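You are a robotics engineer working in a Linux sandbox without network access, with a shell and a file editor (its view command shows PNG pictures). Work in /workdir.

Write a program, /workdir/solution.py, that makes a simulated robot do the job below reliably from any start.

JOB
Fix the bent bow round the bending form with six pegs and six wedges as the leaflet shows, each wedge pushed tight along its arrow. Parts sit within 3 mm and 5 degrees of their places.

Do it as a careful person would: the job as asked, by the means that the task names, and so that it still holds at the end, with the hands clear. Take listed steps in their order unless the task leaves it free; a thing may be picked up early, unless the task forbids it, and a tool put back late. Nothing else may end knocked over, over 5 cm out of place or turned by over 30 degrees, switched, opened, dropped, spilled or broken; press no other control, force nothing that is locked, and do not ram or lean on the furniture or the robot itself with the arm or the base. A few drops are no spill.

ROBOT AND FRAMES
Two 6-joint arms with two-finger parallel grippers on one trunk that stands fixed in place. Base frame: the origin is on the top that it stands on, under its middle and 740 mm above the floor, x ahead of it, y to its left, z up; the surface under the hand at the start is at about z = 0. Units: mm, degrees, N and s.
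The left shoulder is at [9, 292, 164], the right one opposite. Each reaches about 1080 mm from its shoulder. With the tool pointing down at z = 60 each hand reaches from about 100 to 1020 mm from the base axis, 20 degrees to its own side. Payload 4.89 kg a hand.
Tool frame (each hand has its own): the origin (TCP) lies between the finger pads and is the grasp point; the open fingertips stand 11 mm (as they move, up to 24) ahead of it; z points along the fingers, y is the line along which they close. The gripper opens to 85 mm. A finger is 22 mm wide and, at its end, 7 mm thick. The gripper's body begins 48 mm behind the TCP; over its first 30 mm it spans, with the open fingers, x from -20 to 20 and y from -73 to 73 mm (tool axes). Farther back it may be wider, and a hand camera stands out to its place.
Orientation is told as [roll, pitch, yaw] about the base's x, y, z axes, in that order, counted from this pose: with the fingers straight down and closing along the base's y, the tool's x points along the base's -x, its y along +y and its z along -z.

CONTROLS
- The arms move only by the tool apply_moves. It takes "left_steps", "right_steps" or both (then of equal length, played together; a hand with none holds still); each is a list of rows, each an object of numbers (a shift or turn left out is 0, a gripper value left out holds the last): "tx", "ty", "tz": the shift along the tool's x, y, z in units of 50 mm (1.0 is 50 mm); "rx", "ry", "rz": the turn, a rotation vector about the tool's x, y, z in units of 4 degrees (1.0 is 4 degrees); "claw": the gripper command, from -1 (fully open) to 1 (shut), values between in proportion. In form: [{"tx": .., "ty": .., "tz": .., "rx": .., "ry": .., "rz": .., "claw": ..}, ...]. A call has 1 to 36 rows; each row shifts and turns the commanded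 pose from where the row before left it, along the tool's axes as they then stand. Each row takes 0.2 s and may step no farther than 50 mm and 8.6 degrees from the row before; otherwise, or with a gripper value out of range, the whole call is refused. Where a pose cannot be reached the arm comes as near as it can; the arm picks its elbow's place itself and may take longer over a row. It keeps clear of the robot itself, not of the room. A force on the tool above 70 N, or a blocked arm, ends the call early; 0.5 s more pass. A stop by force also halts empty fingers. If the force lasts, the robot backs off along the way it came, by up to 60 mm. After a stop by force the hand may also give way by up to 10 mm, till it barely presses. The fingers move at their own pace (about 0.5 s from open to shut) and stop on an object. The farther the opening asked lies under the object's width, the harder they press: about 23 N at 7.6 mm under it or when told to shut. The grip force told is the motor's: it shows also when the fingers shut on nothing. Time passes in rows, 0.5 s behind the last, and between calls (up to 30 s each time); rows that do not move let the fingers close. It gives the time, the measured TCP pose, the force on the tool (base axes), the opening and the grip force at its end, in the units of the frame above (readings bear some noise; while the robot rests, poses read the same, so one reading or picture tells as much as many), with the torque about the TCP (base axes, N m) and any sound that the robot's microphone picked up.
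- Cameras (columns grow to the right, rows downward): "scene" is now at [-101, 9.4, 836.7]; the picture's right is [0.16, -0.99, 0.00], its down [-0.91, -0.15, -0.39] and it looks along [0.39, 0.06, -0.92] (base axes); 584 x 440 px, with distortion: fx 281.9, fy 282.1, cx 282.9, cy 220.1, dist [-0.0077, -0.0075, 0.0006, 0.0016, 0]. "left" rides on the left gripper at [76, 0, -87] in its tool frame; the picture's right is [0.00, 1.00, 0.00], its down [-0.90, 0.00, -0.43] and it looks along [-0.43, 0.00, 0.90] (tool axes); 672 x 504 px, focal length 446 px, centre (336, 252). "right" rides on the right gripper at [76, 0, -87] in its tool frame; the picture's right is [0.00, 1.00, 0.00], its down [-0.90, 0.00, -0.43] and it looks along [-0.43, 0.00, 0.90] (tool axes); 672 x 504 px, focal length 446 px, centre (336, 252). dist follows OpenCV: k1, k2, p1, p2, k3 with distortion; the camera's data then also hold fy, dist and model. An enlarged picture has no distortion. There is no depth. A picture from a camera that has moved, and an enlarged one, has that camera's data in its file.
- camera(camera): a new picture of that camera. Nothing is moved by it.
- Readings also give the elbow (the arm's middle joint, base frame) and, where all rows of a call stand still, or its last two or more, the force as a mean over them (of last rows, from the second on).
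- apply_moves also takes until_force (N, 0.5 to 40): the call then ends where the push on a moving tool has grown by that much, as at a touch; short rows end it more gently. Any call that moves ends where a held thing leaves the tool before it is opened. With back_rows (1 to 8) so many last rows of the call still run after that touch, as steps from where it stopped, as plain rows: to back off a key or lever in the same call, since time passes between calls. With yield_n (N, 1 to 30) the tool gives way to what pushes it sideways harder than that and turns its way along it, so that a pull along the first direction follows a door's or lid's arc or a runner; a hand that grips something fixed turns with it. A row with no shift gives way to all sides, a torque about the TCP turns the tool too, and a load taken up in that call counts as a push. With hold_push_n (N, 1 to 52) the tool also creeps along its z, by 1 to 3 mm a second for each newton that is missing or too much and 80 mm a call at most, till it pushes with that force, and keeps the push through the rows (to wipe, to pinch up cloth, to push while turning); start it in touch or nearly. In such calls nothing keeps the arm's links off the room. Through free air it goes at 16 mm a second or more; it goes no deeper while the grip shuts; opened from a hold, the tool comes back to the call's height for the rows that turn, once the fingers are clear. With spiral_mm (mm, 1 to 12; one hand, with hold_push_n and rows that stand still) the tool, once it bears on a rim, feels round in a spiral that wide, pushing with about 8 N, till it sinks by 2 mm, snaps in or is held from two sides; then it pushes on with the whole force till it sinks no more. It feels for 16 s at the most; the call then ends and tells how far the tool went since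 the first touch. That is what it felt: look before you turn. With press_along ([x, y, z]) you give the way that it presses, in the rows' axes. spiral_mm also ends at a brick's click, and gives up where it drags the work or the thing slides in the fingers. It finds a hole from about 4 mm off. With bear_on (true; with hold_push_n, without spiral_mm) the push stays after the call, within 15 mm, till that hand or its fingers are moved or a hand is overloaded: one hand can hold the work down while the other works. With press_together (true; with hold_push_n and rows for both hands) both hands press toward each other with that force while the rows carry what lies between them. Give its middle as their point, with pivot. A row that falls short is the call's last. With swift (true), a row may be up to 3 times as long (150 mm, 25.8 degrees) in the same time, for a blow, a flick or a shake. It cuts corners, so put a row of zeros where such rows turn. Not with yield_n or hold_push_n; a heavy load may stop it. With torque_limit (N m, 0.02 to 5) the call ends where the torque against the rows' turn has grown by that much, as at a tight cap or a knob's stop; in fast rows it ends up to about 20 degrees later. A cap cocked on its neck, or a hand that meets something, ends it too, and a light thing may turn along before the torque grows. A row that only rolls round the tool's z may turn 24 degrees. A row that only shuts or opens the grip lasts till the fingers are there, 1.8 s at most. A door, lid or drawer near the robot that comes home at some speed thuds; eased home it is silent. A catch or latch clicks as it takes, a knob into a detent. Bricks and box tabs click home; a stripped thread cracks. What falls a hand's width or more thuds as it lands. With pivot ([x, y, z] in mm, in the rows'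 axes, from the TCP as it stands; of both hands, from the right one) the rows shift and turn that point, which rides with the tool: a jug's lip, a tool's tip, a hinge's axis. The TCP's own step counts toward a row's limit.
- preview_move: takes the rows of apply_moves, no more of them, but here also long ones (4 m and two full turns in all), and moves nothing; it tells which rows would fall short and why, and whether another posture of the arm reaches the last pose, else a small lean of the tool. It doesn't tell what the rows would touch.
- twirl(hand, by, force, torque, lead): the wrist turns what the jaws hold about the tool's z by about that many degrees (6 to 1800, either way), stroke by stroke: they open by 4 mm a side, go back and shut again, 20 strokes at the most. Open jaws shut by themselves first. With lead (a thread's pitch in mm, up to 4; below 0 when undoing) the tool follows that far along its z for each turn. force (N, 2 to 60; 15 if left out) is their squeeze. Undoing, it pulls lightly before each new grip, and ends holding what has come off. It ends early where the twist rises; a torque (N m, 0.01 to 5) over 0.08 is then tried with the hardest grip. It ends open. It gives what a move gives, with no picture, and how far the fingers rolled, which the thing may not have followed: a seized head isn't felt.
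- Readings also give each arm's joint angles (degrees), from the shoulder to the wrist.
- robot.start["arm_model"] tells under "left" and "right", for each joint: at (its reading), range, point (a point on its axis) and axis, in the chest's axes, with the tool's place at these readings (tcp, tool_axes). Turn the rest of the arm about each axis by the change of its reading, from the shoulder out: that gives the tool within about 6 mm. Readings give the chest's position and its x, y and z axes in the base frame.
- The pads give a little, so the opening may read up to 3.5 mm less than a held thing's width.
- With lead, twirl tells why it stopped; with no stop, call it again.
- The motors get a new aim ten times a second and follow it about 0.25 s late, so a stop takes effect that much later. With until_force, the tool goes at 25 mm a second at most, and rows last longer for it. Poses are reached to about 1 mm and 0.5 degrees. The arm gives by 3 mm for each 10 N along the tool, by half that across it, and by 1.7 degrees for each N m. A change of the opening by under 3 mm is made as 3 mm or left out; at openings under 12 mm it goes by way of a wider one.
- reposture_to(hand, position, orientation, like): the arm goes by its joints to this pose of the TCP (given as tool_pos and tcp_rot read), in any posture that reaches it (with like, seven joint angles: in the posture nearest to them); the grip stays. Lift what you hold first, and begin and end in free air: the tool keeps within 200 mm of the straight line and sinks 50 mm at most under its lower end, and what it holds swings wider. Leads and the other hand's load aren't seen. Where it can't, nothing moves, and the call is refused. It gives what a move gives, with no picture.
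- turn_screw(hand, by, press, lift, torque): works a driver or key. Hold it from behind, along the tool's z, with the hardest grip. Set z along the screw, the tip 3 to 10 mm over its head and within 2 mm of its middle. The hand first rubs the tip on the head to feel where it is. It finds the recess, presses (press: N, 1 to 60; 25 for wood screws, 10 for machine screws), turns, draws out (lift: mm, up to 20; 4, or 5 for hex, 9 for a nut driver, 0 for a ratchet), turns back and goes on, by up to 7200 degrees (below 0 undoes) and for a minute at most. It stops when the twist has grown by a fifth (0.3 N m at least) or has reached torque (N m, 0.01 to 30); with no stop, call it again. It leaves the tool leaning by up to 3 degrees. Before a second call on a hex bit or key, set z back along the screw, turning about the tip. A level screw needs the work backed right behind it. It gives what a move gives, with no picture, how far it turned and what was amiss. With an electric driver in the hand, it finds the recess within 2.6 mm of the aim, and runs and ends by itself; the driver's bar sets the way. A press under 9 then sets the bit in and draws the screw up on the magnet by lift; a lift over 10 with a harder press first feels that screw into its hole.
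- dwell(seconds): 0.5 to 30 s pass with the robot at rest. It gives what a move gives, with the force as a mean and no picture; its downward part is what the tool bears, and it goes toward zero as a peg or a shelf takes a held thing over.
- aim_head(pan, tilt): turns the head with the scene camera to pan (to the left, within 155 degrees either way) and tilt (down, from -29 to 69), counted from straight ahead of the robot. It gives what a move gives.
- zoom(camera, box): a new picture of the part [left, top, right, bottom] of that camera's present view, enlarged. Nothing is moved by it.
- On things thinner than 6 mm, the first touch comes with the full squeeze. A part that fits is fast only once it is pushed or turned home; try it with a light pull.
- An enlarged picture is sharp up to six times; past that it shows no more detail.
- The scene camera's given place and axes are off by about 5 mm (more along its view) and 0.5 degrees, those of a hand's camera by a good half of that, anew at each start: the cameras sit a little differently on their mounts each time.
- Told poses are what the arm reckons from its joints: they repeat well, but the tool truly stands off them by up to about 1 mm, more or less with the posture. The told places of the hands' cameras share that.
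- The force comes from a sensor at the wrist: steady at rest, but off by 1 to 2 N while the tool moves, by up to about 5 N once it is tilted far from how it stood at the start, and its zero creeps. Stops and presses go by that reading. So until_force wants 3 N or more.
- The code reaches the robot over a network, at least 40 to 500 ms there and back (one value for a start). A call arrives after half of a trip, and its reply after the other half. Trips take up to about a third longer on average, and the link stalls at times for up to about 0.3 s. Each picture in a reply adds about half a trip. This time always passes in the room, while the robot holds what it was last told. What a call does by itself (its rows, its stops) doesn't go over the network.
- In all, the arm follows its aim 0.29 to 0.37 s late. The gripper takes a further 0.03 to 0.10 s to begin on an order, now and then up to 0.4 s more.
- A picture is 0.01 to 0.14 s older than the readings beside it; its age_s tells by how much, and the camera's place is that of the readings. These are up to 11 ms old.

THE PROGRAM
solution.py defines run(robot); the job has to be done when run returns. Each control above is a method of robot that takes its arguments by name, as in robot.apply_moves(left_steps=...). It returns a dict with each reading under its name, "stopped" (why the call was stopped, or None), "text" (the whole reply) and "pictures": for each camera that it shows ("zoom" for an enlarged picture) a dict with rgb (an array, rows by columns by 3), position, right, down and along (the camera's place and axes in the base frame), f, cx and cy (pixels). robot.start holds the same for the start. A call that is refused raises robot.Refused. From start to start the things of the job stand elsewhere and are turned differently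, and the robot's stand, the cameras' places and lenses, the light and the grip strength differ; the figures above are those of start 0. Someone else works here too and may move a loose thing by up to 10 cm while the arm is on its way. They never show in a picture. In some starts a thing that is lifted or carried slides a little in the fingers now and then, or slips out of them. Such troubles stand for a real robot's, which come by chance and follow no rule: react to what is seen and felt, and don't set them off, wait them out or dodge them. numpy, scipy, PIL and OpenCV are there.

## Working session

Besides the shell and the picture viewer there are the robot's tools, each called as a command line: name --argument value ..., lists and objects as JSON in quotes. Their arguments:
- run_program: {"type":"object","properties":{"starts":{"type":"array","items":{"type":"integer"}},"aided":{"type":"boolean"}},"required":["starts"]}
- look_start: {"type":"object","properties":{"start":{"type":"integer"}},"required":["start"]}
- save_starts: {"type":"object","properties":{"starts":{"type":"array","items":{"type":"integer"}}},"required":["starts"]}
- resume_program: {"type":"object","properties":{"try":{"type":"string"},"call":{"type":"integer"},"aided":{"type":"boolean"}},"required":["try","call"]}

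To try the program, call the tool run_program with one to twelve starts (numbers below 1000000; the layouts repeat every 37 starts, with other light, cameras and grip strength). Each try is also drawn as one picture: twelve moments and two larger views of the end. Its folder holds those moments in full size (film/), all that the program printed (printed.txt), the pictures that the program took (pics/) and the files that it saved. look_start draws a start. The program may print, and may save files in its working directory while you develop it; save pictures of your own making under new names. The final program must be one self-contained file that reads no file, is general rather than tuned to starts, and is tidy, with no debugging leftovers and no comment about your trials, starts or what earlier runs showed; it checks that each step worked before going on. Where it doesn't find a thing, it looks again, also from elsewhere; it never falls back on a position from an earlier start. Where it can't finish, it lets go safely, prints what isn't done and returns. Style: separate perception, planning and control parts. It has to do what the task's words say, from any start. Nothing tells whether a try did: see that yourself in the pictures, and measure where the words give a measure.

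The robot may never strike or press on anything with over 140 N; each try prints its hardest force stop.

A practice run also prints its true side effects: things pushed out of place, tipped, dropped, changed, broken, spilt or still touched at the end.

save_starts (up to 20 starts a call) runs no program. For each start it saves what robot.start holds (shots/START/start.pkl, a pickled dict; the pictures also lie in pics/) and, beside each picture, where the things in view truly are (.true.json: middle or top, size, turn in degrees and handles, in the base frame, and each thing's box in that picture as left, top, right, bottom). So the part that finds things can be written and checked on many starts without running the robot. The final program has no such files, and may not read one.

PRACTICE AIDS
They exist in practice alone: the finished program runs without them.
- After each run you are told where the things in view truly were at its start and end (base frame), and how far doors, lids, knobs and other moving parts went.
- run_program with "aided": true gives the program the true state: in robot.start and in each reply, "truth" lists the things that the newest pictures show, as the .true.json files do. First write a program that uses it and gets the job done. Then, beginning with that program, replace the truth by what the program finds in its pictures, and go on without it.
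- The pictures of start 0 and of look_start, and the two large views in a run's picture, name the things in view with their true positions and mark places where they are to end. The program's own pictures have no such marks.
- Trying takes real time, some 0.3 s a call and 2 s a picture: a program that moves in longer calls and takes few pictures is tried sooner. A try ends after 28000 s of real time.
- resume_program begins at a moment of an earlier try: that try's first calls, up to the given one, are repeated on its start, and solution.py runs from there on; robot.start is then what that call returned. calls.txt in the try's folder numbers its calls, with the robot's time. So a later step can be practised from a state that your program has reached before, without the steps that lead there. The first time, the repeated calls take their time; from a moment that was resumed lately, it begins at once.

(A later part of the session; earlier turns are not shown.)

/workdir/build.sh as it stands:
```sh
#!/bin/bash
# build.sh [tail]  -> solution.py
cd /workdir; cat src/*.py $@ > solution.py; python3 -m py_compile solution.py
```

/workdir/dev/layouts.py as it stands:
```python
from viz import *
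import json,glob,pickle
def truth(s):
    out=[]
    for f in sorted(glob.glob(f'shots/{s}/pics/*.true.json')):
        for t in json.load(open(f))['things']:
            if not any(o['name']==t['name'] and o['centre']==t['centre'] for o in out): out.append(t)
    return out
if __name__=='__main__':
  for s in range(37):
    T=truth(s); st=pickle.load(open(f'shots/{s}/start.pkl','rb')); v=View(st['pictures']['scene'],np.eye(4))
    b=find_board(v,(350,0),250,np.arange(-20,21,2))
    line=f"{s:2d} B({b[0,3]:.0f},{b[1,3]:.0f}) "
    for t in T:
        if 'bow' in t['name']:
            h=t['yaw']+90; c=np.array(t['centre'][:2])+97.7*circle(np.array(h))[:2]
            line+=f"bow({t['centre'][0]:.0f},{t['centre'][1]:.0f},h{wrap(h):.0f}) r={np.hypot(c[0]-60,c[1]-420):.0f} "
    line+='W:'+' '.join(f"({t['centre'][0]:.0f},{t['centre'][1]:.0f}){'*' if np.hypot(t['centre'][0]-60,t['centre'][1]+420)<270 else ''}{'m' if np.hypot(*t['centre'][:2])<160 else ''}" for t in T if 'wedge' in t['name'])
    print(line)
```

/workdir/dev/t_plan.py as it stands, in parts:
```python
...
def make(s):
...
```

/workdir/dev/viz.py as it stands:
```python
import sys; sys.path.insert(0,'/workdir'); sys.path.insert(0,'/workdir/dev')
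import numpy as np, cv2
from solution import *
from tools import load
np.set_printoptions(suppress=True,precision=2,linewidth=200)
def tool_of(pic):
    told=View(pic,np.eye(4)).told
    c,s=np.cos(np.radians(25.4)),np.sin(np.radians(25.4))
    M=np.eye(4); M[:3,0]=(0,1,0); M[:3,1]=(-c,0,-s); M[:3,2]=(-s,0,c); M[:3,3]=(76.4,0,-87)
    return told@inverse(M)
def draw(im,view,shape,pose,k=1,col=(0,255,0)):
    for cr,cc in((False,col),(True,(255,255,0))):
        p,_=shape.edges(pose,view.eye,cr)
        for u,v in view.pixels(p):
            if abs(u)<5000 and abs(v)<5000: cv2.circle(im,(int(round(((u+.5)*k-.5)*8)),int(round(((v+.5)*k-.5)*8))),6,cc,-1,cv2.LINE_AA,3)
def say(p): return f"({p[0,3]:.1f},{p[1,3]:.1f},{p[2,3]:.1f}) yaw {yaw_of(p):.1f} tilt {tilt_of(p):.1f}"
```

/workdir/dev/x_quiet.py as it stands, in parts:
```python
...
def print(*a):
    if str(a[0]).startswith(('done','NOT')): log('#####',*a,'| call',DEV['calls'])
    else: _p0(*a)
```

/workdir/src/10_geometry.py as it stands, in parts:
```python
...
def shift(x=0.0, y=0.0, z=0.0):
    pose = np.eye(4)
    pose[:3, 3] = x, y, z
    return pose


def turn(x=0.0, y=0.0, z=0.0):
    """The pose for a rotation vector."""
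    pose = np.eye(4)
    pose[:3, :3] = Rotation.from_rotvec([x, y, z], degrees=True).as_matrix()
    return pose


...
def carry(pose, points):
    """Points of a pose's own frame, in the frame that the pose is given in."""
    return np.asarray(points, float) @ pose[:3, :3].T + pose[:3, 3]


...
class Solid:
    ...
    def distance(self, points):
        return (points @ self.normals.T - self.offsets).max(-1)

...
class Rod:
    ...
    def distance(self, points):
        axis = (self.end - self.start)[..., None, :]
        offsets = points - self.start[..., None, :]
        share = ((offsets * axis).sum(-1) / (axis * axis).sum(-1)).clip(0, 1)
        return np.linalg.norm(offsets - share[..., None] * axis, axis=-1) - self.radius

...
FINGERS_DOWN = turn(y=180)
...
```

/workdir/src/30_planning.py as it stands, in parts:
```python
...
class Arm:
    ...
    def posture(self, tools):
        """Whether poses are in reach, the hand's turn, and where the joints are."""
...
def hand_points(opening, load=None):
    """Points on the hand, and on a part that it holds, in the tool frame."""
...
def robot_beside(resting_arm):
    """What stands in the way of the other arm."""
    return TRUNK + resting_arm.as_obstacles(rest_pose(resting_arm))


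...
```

run_program --starts '[389,400,401,402,403,405,406]'

```text
start 389: the program ran to its end; ended at 1133 s after 634 calls; force stops 0; side effects: none; picture: runs/040_start389/film.png
truly, at the start (base frame, mm): bent oak bow middle [339.0, 335.0, 10.0], turned 106.0 degrees; walnut peg middle [318.0, -268.0, 40.0], turned -103.0 degrees; walnut peg middle [307.0, -317.0, 40.0], turned -103.0 degrees; cherry wedge middle [88.0, -208.0, 11.0], turned 54.0 degrees; walnut peg middle [296.0, -366.0, 40.0], turned -103.0 degrees; cherry wedge middle [376.0, -470.0, 11.0], turned -148.0 degrees; walnut peg middle [367.0, -280.0, 40.0], turned -103.0 degrees; walnut peg middle [356.0, -328.0, 40.0], turned -103.0 degrees; cherry wedge middle [86.0, -86.0, 11.0], turned 18.0 degrees; walnut peg middle [344.0, -377.0, 40.0], turned -103.0 degrees; cherry wedge middle [624.0, -319.0, 11.0], turned 43.0 degrees; leaflet middle [591.0, -5.0, 133.0], turned -90.0 degrees; peg block middle [331.0, -323.0, 13.0], turned -103.0 degrees
truly, at the end (base frame, mm): bent oak bow middle [311.0, -5.0, 40.0], turned -90.0 degrees; walnut peg middle [426.0, -53.0, 39.0], turned -88.0 degrees; cherry wedge middle [414.0, -47.0, 41.0], turned -118.0 degrees; walnut peg middle [344.0, 121.0, 39.0], turned -93.0 degrees; cherry wedge middle [342.0, 108.0, 41.0], turned 169.0 degrees; walnut peg middle [426.0, 44.0, 39.0], turned -93.0 degrees; cherry wedge middle [414.0, 37.0, 41.0], turned 119.0 degrees; walnut peg middle [344.0, -131.0, 39.0], turned -90.0 degrees; cherry wedge middle [147.0, -332.0, 11.0], turned 124.0 degrees; walnut peg middle [244.0, -138.0, 39.0], turned -78.0 degrees; cherry wedge middle [244.0, -124.0, 41.0], turned 173.0 degrees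; walnut peg middle [244.0, 128.0, 39.0], turned -104.0 degrees; cherry wedge middle [246.0, 115.0, 41.0], turned -173.0 degrees
drive the right shoulder wedge: no wedge can be reached
drive the right shoulder wedge: no wedge can be reached
drive the right shoulder wedge: no wedge can be reached
drive the right shoulder wedge: no wedge can be reached
drive the right shoulder wedge: no wedge can be reached
drive the right shoulder wedge: no wedge can be reached
drive the right shoulder wedge: no wedge can be reached
drive the right shoulder wedge: no wedge can be reached

start 400: the program ran to its end; ended at 686 s after 431 calls; force stops 0; side effects: none; picture: runs/040_start400/film.png
truly, at the start (base frame, mm): bent oak bow middle [330.0, 428.0, 10.0], turned -139.0 degrees; walnut peg middle [452.0, -234.0, 40.0], turned -87.0 degrees; cherry wedge middle [125.0, -267.0, 11.0], turned -140.0 degrees; walnut peg middle [455.0, -284.0, 40.0], turned -87.0 degrees; cherry wedge middle [377.0, -488.0, 11.0], turned 41.0 degrees; walnut peg middle [457.0, -334.0, 40.0], turned -87.0 degrees; cherry wedge middle [312.0, -244.0, 11.0], turned 108.0 degrees; walnut peg middle [502.0, -232.0, 40.0], turned -87.0 degrees; cherry wedge middle [232.0, -262.0, 11.0], turned 123.0 degrees; walnut peg middle [505.0, -281.0, 40.0], turned -87.0 degrees; cherry wedge middle [297.0, -151.0, 11.0], turned 160.0 degrees; walnut peg middle [507.0, -331.0, 40.0], turned -87.0 degrees; cherry wedge middle [138.0, -169.0, 11.0], turned -160.0 degrees; leaflet middle [632.0, 139.0, 133.0], turned -88.0 degrees; peg block middle [480.0, -283.0, 13.0], turned -87.0 degrees
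truly, at the end (base frame, mm): bent oak bow middle [361.0, 45.0, 40.0], turned -90.0 degrees; walnut peg middle [476.0, 94.0, 39.0], turned -91.0 degrees; cherry wedge middle [391.0, -68.0, 41.0], turned -168.0 degrees; walnut peg middle [394.0, 171.0, 39.0], turned -91.0 degrees; cherry wedge middle [391.0, 158.0, 41.0], turned 169.0 degrees; walnut peg middle [476.0, -4.0, 39.0], turned -86.0 degrees; cherry wedge middle [464.0, 88.0, 41.0], turned 118.0 degrees; walnut peg middle [294.0, 178.0, 39.0], turned -98.0 degrees; cherry wedge middle [295.0, -74.0, 41.0], turned 173.0 degrees; walnut peg middle [294.0, -88.0, 39.0], turned -74.0 degrees; cherry wedge middle [464.0, 3.0, 41.0], turned -117.0 degrees; walnut peg middle [394.0, -81.0, 39.0], turned -87.0 degrees; cherry wedge middle [296.0, 165.0, 41.0], turned -173.0 degrees

start 401: the program ran to its end; ended at 774 s after 428 calls; force stops 0; side effects: none; picture: runs/040_start401/film.png
truly, at the start (base frame, mm): bent oak bow middle [392.0, 398.0, 10.0], turned 90.0 degrees; walnut peg middle [406.0, -182.0, 40.0], turned -83.0 degrees; cherry wedge middle [145.0, 24.0, 11.0], turned 65.0 degrees; walnut peg middle [412.0, -232.0, 40.0], turned -83.0 degrees; cherry wedge middle [160.0, -137.0, 11.0], turned -81.0 degrees; walnut peg middle [418.0, -281.0, 40.0], turned -83.0 degrees; cherry wedge middle [227.0, -172.0, 11.0], turned -165.0 degrees; walnut peg middle [455.0, -176.0, 40.0], turned -83.0 degrees; cherry wedge middle [554.0, -335.0, 11.0], turned 31.0 degrees; walnut peg middle [461.0, -226.0, 40.0], turned -83.0 degrees; cherry wedge middle [256.0, -419.0, 11.0], turned -142.0 degrees; walnut peg middle [467.0, -275.0, 40.0], turned -83.0 degrees; cherry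 wedge middle [361.0, -391.0, 11.0], turned -26.0 degrees; leaflet middle [624.0, 78.0, 133.0], turned -86.0 degrees; peg block middle [437.0, -229.0, 13.0], turned -83.0 degrees
truly, at the end (base frame, mm): bent oak bow middle [361.0, 45.0, 40.0], turned -90.0 degrees; walnut peg middle [294.0, 178.0, 39.0], turned -97.0 degrees; cherry wedge middle [391.0, -68.0, 41.0], turned -167.0 degrees; walnut peg middle [476.0, 94.0, 39.0], turned -93.0 degrees; cherry wedge middle [464.0, 87.0, 41.0], turned 117.0 degrees; walnut peg middle [394.0, 171.0, 39.0], turned -91.0 degrees; cherry wedge middle [464.0, 3.0, 41.0], turned -118.0 degrees; walnut peg middle [394.0, -81.0, 39.0], turned -87.0 degrees; cherry wedge middle [391.0, 158.0, 41.0], turned 170.0 degrees; walnut peg middle [476.0, -4.0, 39.0], turned -86.0 degrees; cherry wedge middle [295.0, -75.0, 41.0], turned 173.0 degrees; walnut peg middle [294.0, -88.0, 39.0], turned -74.0 degrees; cherry wedge middle [296.0, 165.0, 41.0], turned -173.0 degrees

start 402: the program ran to its end; ended at 796 s after 413 calls; force stops 0; side effects: none; picture: runs/040_start402/film.png
truly, at the start (base frame, mm): bent oak bow middle [345.0, 408.0, 10.0], turned -149.0 degrees; walnut peg middle [444.0, -239.0, 40.0], turned -67.0 degrees; cherry wedge middle [283.0, -304.0, 11.0], turned -35.0 degrees; walnut peg middle [464.0, -285.0, 40.0], turned -67.0 degrees; cherry wedge middle [306.0, -211.0, 11.0], turned 80.0 degrees; walnut peg middle [484.0, -331.0, 40.0], turned -67.0 degrees; cherry wedge middle [368.0, -334.0, 11.0], turned 29.0 degrees; walnut peg middle [490.0, -219.0, 40.0], turned -67.0 degrees; cherry wedge middle [336.0, -406.0, 11.0], turned 158.0 degrees; walnut peg middle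 [510.0, -265.0, 40.0], turned -67.0 degrees; cherry wedge middle [71.0, -251.0, 11.0], turned -4.0 degrees; walnut peg middle [530.0, -311.0, 40.0], turned -67.0 degrees; cherry wedge middle [128.0, -137.0, 11.0], turned -23.0 degrees; leaflet middle [639.0, 103.0, 133.0], turned -90.0 degrees; peg block middle [487.0, -275.0, 13.0], turned -67.0 degrees
truly, at the end (base frame, mm): bent oak bow middle [361.0, 45.0, 40.0], turned -90.0 degrees; walnut peg middle [476.0, 94.0, 39.0], turned -62.0 degrees; cherry wedge middle [464.0, 2.0, 41.0], turned -116.0 degrees; walnut peg middle [394.0, 171.0, 39.0], turned -61.0 degrees; cherry wedge middle [464.0, 88.0, 41.0], turned 119.0 degrees; walnut peg middle [476.0, -3.0, 39.0], turned -53.0 degrees; cherry wedge middle [295.0, -74.0, 41.0], turned 173.0 degrees; walnut peg middle [294.0, 178.0, 39.0], turned -66.0 degrees; cherry wedge middle [391.0, 158.0, 41.0], turned 169.0 degrees; walnut peg middle [294.0, -88.0, 39.0], turned -43.0 degrees; cherry wedge middle [391.0, -68.0, 41.0], turned -168.0 degrees; walnut peg middle [394.0, -81.0, 39.0], turned -57.0 degrees; cherry wedge middle [296.0, 165.0, 41.0], turned -173.0 degrees

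start 403: the program ran to its end; ended at 956 s after 532 calls; force stops 0; side effects: none; picture: runs/040_start403/film.png
truly, at the start (base frame, mm): bent oak bow middle [409.0, 465.0, 10.0], turned -167.0 degrees; walnut peg middle [434.0, -242.0, 40.0], turned -76.0 degrees; cherry wedge middle [338.0, -270.0, 11.0], turned -12.0 degrees; walnut peg middle [446.0, -291.0, 40.0], turned -76.0 degrees; cherry wedge middle [262.0, -296.0, 11.0], turned -137.0 degrees; walnut peg middle [458.0, -339.0, 40.0], turned -76.0 degrees; cherry wedge middle [363.0, -334.0, 11.0], turned 112.0 degrees; walnut peg middle [482.0, -230.0, 40.0], turned -76.0 degrees; cherry wedge middle [285.0, -426.0, 11.0], turned -91.0 degrees; walnut peg middle [494.0, -279.0, 40.0], turned -76.0 degrees; walnut peg middle [506.0, -327.0, 40.0], turned -76.0 degrees; cherry wedge middle [243.0, -166.0, 11.0], turned 38.0 degrees; leaflet middle [637.0, 36.0, 133.0], turned -88.0 degrees; peg block middle [470.0, -285.0, 13.0], turned -76.0 degrees
truly, at the end (base frame, mm): bent oak bow middle [361.0, 45.0, 40.0], turned -90.0 degrees; walnut peg middle [476.0, 94.0, 39.0], turned -92.0 degrees; cherry wedge middle [391.0, 158.0, 41.0], turned 169.0 degrees; walnut peg middle [394.0, 171.0, 39.0], turned -93.0 degrees; cherry wedge middle [296.0, 165.0, 41.0], turned -173.0 degrees; walnut peg middle [476.0, -3.0, 39.0], turned -87.0 degrees; cherry wedge middle [391.0, -68.0, 41.0], turned -168.0 degrees; walnut peg middle [294.0, 178.0, 39.0], turned -104.0 degrees; cherry wedge middle [464.0, 3.0, 41.0], turned -117.0 degrees; walnut peg middle [294.0, -88.0, 39.0], turned -80.0 degrees; cherry wedge middle [295.0, -74.0, 41.0], turned 173.0 degrees; walnut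 peg middle [394.0, -81.0, 39.0], turned -87.0 degrees; cherry wedge middle [464.0, 88.0, 41.0], turned 119.0 degrees
lay the bow: the bow slipped from the hand
drive the left crown wedge: the wedge slipped from the hand

start 405: the program ran to its end; ended at 845 s after 464 calls; force stops 0; side effects: none; picture: runs/040_start405/film.png
truly, at the start (base frame, mm): bent oak bow middle [468.0, 453.0, 10.0], turned 42.0 degrees; walnut peg middle [459.0, -230.0, 40.0], turned -76.0 degrees; cherry wedge middle [274.0, -410.0, 11.0], turned -170.0 degrees; walnut peg middle [471.0, -279.0, 40.0], turned -76.0 degrees; cherry wedge middle [309.0, -262.0, 11.0], turned 34.0 degrees; walnut peg middle [483.0, -327.0, 40.0], turned -76.0 degrees; cherry wedge middle [386.0, -161.0, 11.0], turned 32.0 degrees; walnut peg middle [508.0, -218.0, 40.0], turned -76.0 degrees; cherry wedge middle [165.0, -6.0, 11.0], turned -51.0 degrees; walnut peg middle [519.0, -267.0, 40.0], turned -76.0 degrees; cherry wedge middle [99.0, -210.0, 11.0], turned -116.0 degrees; walnut peg middle [531.0, -315.0, 40.0], turned -76.0 degrees; cherry wedge middle [252.0, -161.0, 11.0], turned 178.0 degrees; leaflet middle [632.0, 56.0, 133.0], turned -91.0 degrees; peg block middle [495.0, -273.0, 13.0], turned -76.0 degrees
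truly, at the end (base frame, mm): bent oak bow middle [361.0, 45.0, 40.0], turned -90.0 degrees; walnut peg middle [476.0, 94.0, 39.0], turned -93.0 degrees; cherry wedge middle [295.0, -75.0, 41.0], turned 173.0 degrees; walnut peg middle [394.0, 171.0, 39.0], turned -92.0 degrees; cherry wedge middle [464.0, 3.0, 41.0], turned -118.0 degrees; walnut peg middle [476.0, -4.0, 39.0], turned -87.0 degrees; cherry wedge middle [391.0, 158.0, 41.0], turned 169.0 degrees; walnut peg middle [294.0, 178.0, 39.0], turned -103.0 degrees; cherry wedge middle [464.0, 88.0, 41.0], turned 118.0 degrees; walnut peg middle [294.0, -88.0, 39.0], turned -74.0 degrees; cherry wedge middle [296.0, 165.0, 41.0], turned -173.0 degrees; walnut peg middle [394.0, -81.0, 39.0], turned -87.0 degrees; cherry wedge middle [391.0, -68.0, 41.0], turned -168.0 degrees

start 406: the program ran to its end; ended at 785 s after 448 calls; force stops 0; side effects: none; picture: runs/040_start406/film.png
truly, at the start (base frame, mm): bent oak bow middle [381.0, 466.0, 10.0], turned -123.0 degrees; walnut peg middle [445.0, -215.0, 40.0], turned -97.0 degrees; cherry wedge middle [88.0, -254.0, 11.0], turned -79.0 degrees; walnut peg middle [439.0, -265.0, 40.0], turned -97.0 degrees; cherry wedge middle [288.0, -291.0, 11.0], turned -54.0 degrees; walnut peg middle [432.0, -315.0, 40.0], turned -97.0 degrees; walnut peg middle [495.0, -222.0, 40.0], turned -97.0 degrees; cherry wedge middle [304.0, -184.0, 11.0], turned 153.0 degrees; walnut peg middle [488.0, -271.0, 40.0], turned -97.0 degrees; cherry wedge middle [157.0, -56.0, 11.0], turned 136.0 degrees; walnut peg middle [482.0, -321.0, 40.0], turned -97.0 degrees; cherry wedge middle [307.0, -377.0, 11.0], turned 133.0 degrees; leaflet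 middle [645.0, 79.0, 133.0], turned -88.0 degrees; peg block middle [464.0, -268.0, 13.0], turned -97.0 degrees
truly, at the end (base frame, mm): bent oak bow middle [361.0, 45.0, 40.0], turned -90.0 degrees; walnut peg middle [476.0, -4.0, 39.0], turned -85.0 degrees; cherry wedge middle [391.0, -68.0, 41.0], turned -168.0 degrees; walnut peg middle [394.0, 171.0, 39.0], turned -92.0 degrees; cherry wedge middle [296.0, 165.0, 41.0], turned -173.0 degrees; walnut peg middle [476.0, 94.0, 39.0], turned -93.0 degrees; cherry wedge middle [295.0, -75.0, 41.0], turned 173.0 degrees; walnut peg middle [394.0, -81.0, 39.0], turned -87.0 degrees; cherry wedge middle [464.0, 88.0, 41.0], turned 118.0 degrees; walnut peg middle [294.0, -88.0, 39.0], turned -74.0 degrees; cherry wedge middle [464.0, 2.0, 41.0], turned -117.0 degrees; walnut peg middle [294.0, 178.0, 39.0], turned -104.0 degrees; cherry wedge middle [391.0, 158.0, 41.0], turned 168.0 degrees
```

```bash
cd /workdir && N=$(grep -n "done: drive the right leg wedge" runs/040_start389/log.txt | cut -d: -f1); sed -n "$N,+45p" runs/040_start389/log.txt | grep -v "identify\| zoom\|camera\|refit peg" | cut -c1-210; grep "MOVE WEDGE\|preview" runs/040_start389/log.txt | cut -c1-200 | head -20; ls runs/040_start389 | grep state | sort -t_ -k2 -n | tail -5
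```

```text
##### done: drive the right leg wedge | call 404
 406 t741.6 l _trace<follow<travel rows 15 [124.2, -288.7, 102.4] [-0.1, -40.2, -61.7] F [0.2, -1.1, -1.8] T [-0.01, -0.03, 0.04] w 26.7 
  MOVE WEDGE_UPRIGHT (147.4,-332.9,-0.0) yaw 125.1 tilt 0.0 take (141.3,-319.8,29.5) yaw -61.6 tilt 40.0 target (301.7,-4.8,65.0) yaw 120.1 tilt 0.0 parked True w 13
   refit wedge (146.7,-332.6,0.0) yaw 124.7 tilt 0.0 0.85 []
 408 t744.6 l _trace<follow<move rows 19 [134.4, -307.8, 75.0] [-0.2, -40.2, -61.7] F [0.0, -0.9, -1.0] T [0.04, -0.02, 0.04] w 26.7  left hand out of reach, approached as far as the arm can=row 9 (row 9: the a
 409 t747.1 l _trace<follow<move rows 9 [124.2, -289.2, 102.6] [0.1, -39.7, -61.9] F [0.4, -1.9, -1.1] T [0.15, 0.02, 0.03] w 26.7 
 410 preview left hand would fall short: row 18, 19,  (row 18: the arm would meet the robot's body; short by 19.0 mm and 0.0 degrees; no clear p
 411 preview left hand would fall short: row 20, 21,  (row 20: the arm would meet the robot's body; short by 19.0 mm and 0.0 degrees; no clear p
 412 preview left hand would fall short: row 22, 23,  (row 22: the arm would meet the robot's body; short by 22.0 mm and 0.0 degrees; no clear p
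 413 preview left hand would fall short: row 24, 25,  (row 24: the arm would meet the robot's body; short by 23.0 mm and 0.0 degrees; no clear p
##### drive the right shoulder wedge: no wedge can be reached | call 413 real 546
 414 t749.8 l _trace<follow<move rows 2 [124.5, -289.3, 118.2] [0.1, -39.8, -61.9] F [-0.3, -1.7, -2.0] T [0.04, -0.11, 0.09] w 26.7 
 416 t758.4 l _trace<follow<travel rows 36 [140.3, 802.1, 204.7] [-8.7, 7.4, 69.1] F [0.6, -0.8, -0.2] T [0.11, 0.08, -0.02] w 26.7 
 417 t762.1 l _trace<follow<travel rows 15 [-230.0, 664.1, 342.0] [0.1, -0.2, 120.2] F [0.2, -0.5, -0.5] T [0.05, 0.03, -0.01] w 26.7 
  find peg block [('BLOCK_FLAT', '(333.1,-323.2,-0.0) yaw 76.8 tilt 0.0', [])]
  find peg block [('BLOCK_FLAT', '(332.3,-322.8,0.0) yaw 77.2 tilt 0.0', [])]
  find wedge [('WEDGE_UPRIGHT', '(147.4,-332.9,-0.0) yaw 125.1 tilt 0.0', [])]
  find wedge []
  find wedge []
  find wedge []
  find wedge []
  find wedge []
 427 t773.5 l _trace<follow<travel rows 36 [304.8, 112.8, 234.8] [0.0, 0.1, -81.2] F [0.7, -0.2, 0.4] T [0.02, 0.11, 0.02] w 0.0 
 428 t777.2 l _trace<follow<travel rows 15 [166.3, -288.9, 235.5] [0.1, -0.2, -113.3] F [-0.8, 0.1, -0.5] T [-0.03, -0.1, -0.02] w 0.0 
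 431 t780.0 l _trace<follow<travel rows 9 [119.6, -295.2, 235.2] [-0.1, -0.1, -53.7] F [-0.4, -0.3, -0.8] T [0.03, -0.04, -0.01] w 0.0 
  MOVE WEDGE_UPRIGHT (377.7,-470.5,-0.0) yaw -147.9 tilt 0.0 take (398.5,-456.8,33.0) yaw 25.4 tilt 15.0 target (432.3,19.3,41.0) yaw 136.2 tilt 0.0 parked False w 18
  MOVE WEDGE_UPRIGHT (625.8,-318.4,-0.0) yaw 42.7 tilt 0.0 take (604.5,-338.2,31.0) yaw -144.0 tilt 0.0 target (268.7,127.1,41.0) yaw -152.2 tilt 0.0 parked False w 18
  MOVE WEDGE_UPRIGHT (88.0,-208.6,-0.0) yaw 54.1 tilt 0.0 take (71.1,-232.2,31.0) yaw -132.5 tilt 0.0 target (367.2,110.8,41.0) yaw -173.8 tilt 0.0 parked False w 18
 307 preview left hand would fall short: row 25 (row  (row 25: the arm would meet the robot's body; short by 10.0 mm and 0.0 degrees; no clear p
 308 preview left hand would fall short: row 27 (row  (row 27: the arm would meet the robot's body; short by 10.0 mm and 0.0 degrees; no clear p
 309 preview left hand would fall short: row 36 (row  (row 36: the arm would meet the robot's body; short by 17.0 mm and 0.0 degrees; no clear p
 310 preview left hand would fall short: row 36 (row  (row 36: the arm would meet the robot's body; short by 16.0 mm and 0.0 degrees; no clear p
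  MOVE WEDGE_UPRIGHT (250.3,-484.9,-0.0) yaw 79.5 tilt 0.0 take (249.4,-486.2,36.3) yaw 86.1 tilt 20.0 target (301.7,-4.8,65.0) yaw 90.1 tilt 0.0 parked True w 13
  MOVE WEDGE_UPRIGHT (301.7,-4.8,54.0) yaw 90.1 tilt 0.0 take (301.2,-29.7,87.0) yaw -83.2 tilt 15.0 target (432.4,-28.4,41.0) yaw -135.9 tilt 0.0 parked False w 18
  MOVE WEDGE_UPRIGHT (85.9,-86.1,-0.0) yaw 18.1 tilt 0.0 take (100.2,-84.1,29.5) yaw 11.5 tilt 40.0 target (301.7,-4.8,65.0) yaw 30.1 tilt 0.0 parked True w 13
  MOVE WEDGE_UPRIGHT (301.7,-4.8,54.0) yaw 30.1 tilt 0.0 take (276.6,-19.2,85.0) yaw -143.2 tilt 0.0 target (269.2,-136.7,41.0) yaw 152.5 tilt 0.0 parked False w 18
  MOVE WEDGE_UPRIGHT (147.4,-332.9,-0.0) yaw 125.1 tilt 0.0 take (141.3,-319.8,29.5) yaw -61.6 tilt 40.0 target (301.7,-4.8,65.0) yaw 120.1 tilt 0.0 parked True w 13
 410 preview left hand would fall short: row 18, 19,  (row 18: the arm would meet the robot's body; short by 19.0 mm and 0.0 degrees; no clear p
 411 preview left hand would fall short: row 20, 21,  (row 20: the arm would meet the robot's body; short by 19.0 mm and 0.0 degrees; no clear p
 412 preview left hand would fall short: row 22, 23,  (row 22: the arm would meet the robot's body; short by 22.0 mm and 0.0 degrees; no clear p
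 413 preview left hand would fall short: row 24, 25,  (row 24: the arm would meet the robot's body; short by 23.0 mm and 0.0 degrees; no clear p
  MOVE WEDGE_UPRIGHT (146.2,-332.2,0.0) yaw 124.8 tilt 0.0 take (140.2,-319.1,29.5) yaw -61.9 tilt 40.0 target (301.7,-4.8,65.0) yaw 120.1 tilt 0.0 parked True w 13
 441 preview left hand would fall short: row 17, 18,  (row 17: the arm would meet the robot's body; short by 19.0 mm and 0.0 degrees; no clear p
 442 preview left hand would fall short: row 19, 20,  (row 19: the arm would meet the robot's body; short by 19.0 mm and 0.0 degrees; no clear p
 443 preview left hand would fall short: row 21, 22,  (row 21: the arm would meet the robot's body; short by 18.0 mm and 0.0 degrees; no clear p
state_297.pkl
state_306.pkl
state_355.pkl
state_404.pkl
state_630.pkl
```

```bash
cd /workdir && ./build.sh && cat > /tmp/q.py <<'E'
import sys; sys.path.insert(0,'/workdir/dev')
from t_plan import *
bench,A,v=make(19); L,R=A
def pose(p,r): return shift(*p)@turn(*Rotation.from_euler('xyz',r,degrees=True).as_rotvec(degrees=True))@FINGERS_DOWN
for p,r in (((243.9,-508.7,38),(0.3,-15.1,-95)),((134.4,-307.8,72),(-0.2,-40.2,-61.7)),((244.7,-508.7,115),(0.3,-15.1,-95))):
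    t=pose(p,r); print(np.array(L.posture(t)[2]).round().tolist())
    links=L.links(t); s=np.linspace(0,1,41)[:,None]
    for k,o in enumerate(robot_beside(R)):
        g=[(o.distance(l.start+s*(l.end-l.start))-l.radius).min() for l in links]+[o.distance(carry(t,hand_points(30))).min()]
        if min(g)<70: print('  obst',k,np.round(g))
E
python3 /tmp/q.py
```

```text
[[-69.0, 371.0, 164.0], [72.0, 3.0, 323.0], [201.0, 52.0, 323.0], [339.0, -307.0, 248.0], [213.0, -355.0, 248.0], [248.0, -446.0, 272.0]]
  obst 0 [321. 275.  35.  44. 190. 366. 366. 464. 425.]
  obst 1 [366. 309.  44.  48. 196. 386. 386. 477. 491.]
  obst 5 [688. 655. 316. 314. 188.  64.  64.  74.  49.]
  obst 6 [694. 661. 322. 320. 194.  70.  70.  43.  21.]
  obst 7 [831. 806. 421. 419. 191.  92.  30.  32.  34.]
[[-74.0, 389.0, 164.0], [-16.0, 139.0, 503.0], [119.0, 170.0, 503.0], [174.0, -64.0, 194.0], [43.0, -95.0, 194.0], [61.0, -170.0, 257.0]]
  obst 0 [321. 294. 131. 138. 134.  51.  51. 131. 161.]
  obst 1 [366. 326.  65.  63. 143. 125. 125. 153. 284.]
  obst 3 [309. 284. 175. 351.  87.  58.  58. 105. 123.]
  obst 4 [310. 285. 170. 335.  47.  42.  42.  99. 124.]
  obst 5 [688. 673. 522. 520. 251. 205. 145.  55.  12.]
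  obst 6 [694. 679. 528. 526. 257. 211. 151.  61.  32.]
[[-69.0, 371.0, 164.0], [70.0, 9.0, 339.0], [199.0, 59.0, 339.0], [339.0, -307.0, 325.0], [214.0, -355.0, 325.0], [249.0, -446.0, 349.0]]
  obst 0 [321. 275.  38.  46. 192. 375. 375. 473. 434.]
  obst 1 [366. 309.  43.  47. 195. 379. 379. 475. 467.]
  obst 5 [688. 655. 328. 326. 217. 110. 110.  82.  52.]
  obst 6 [694. 661. 334. 332. 223. 116. 116.  48.   8.]
  obst 7 [831. 806. 426. 424. 171.  76.   8.  10.  10.]
```

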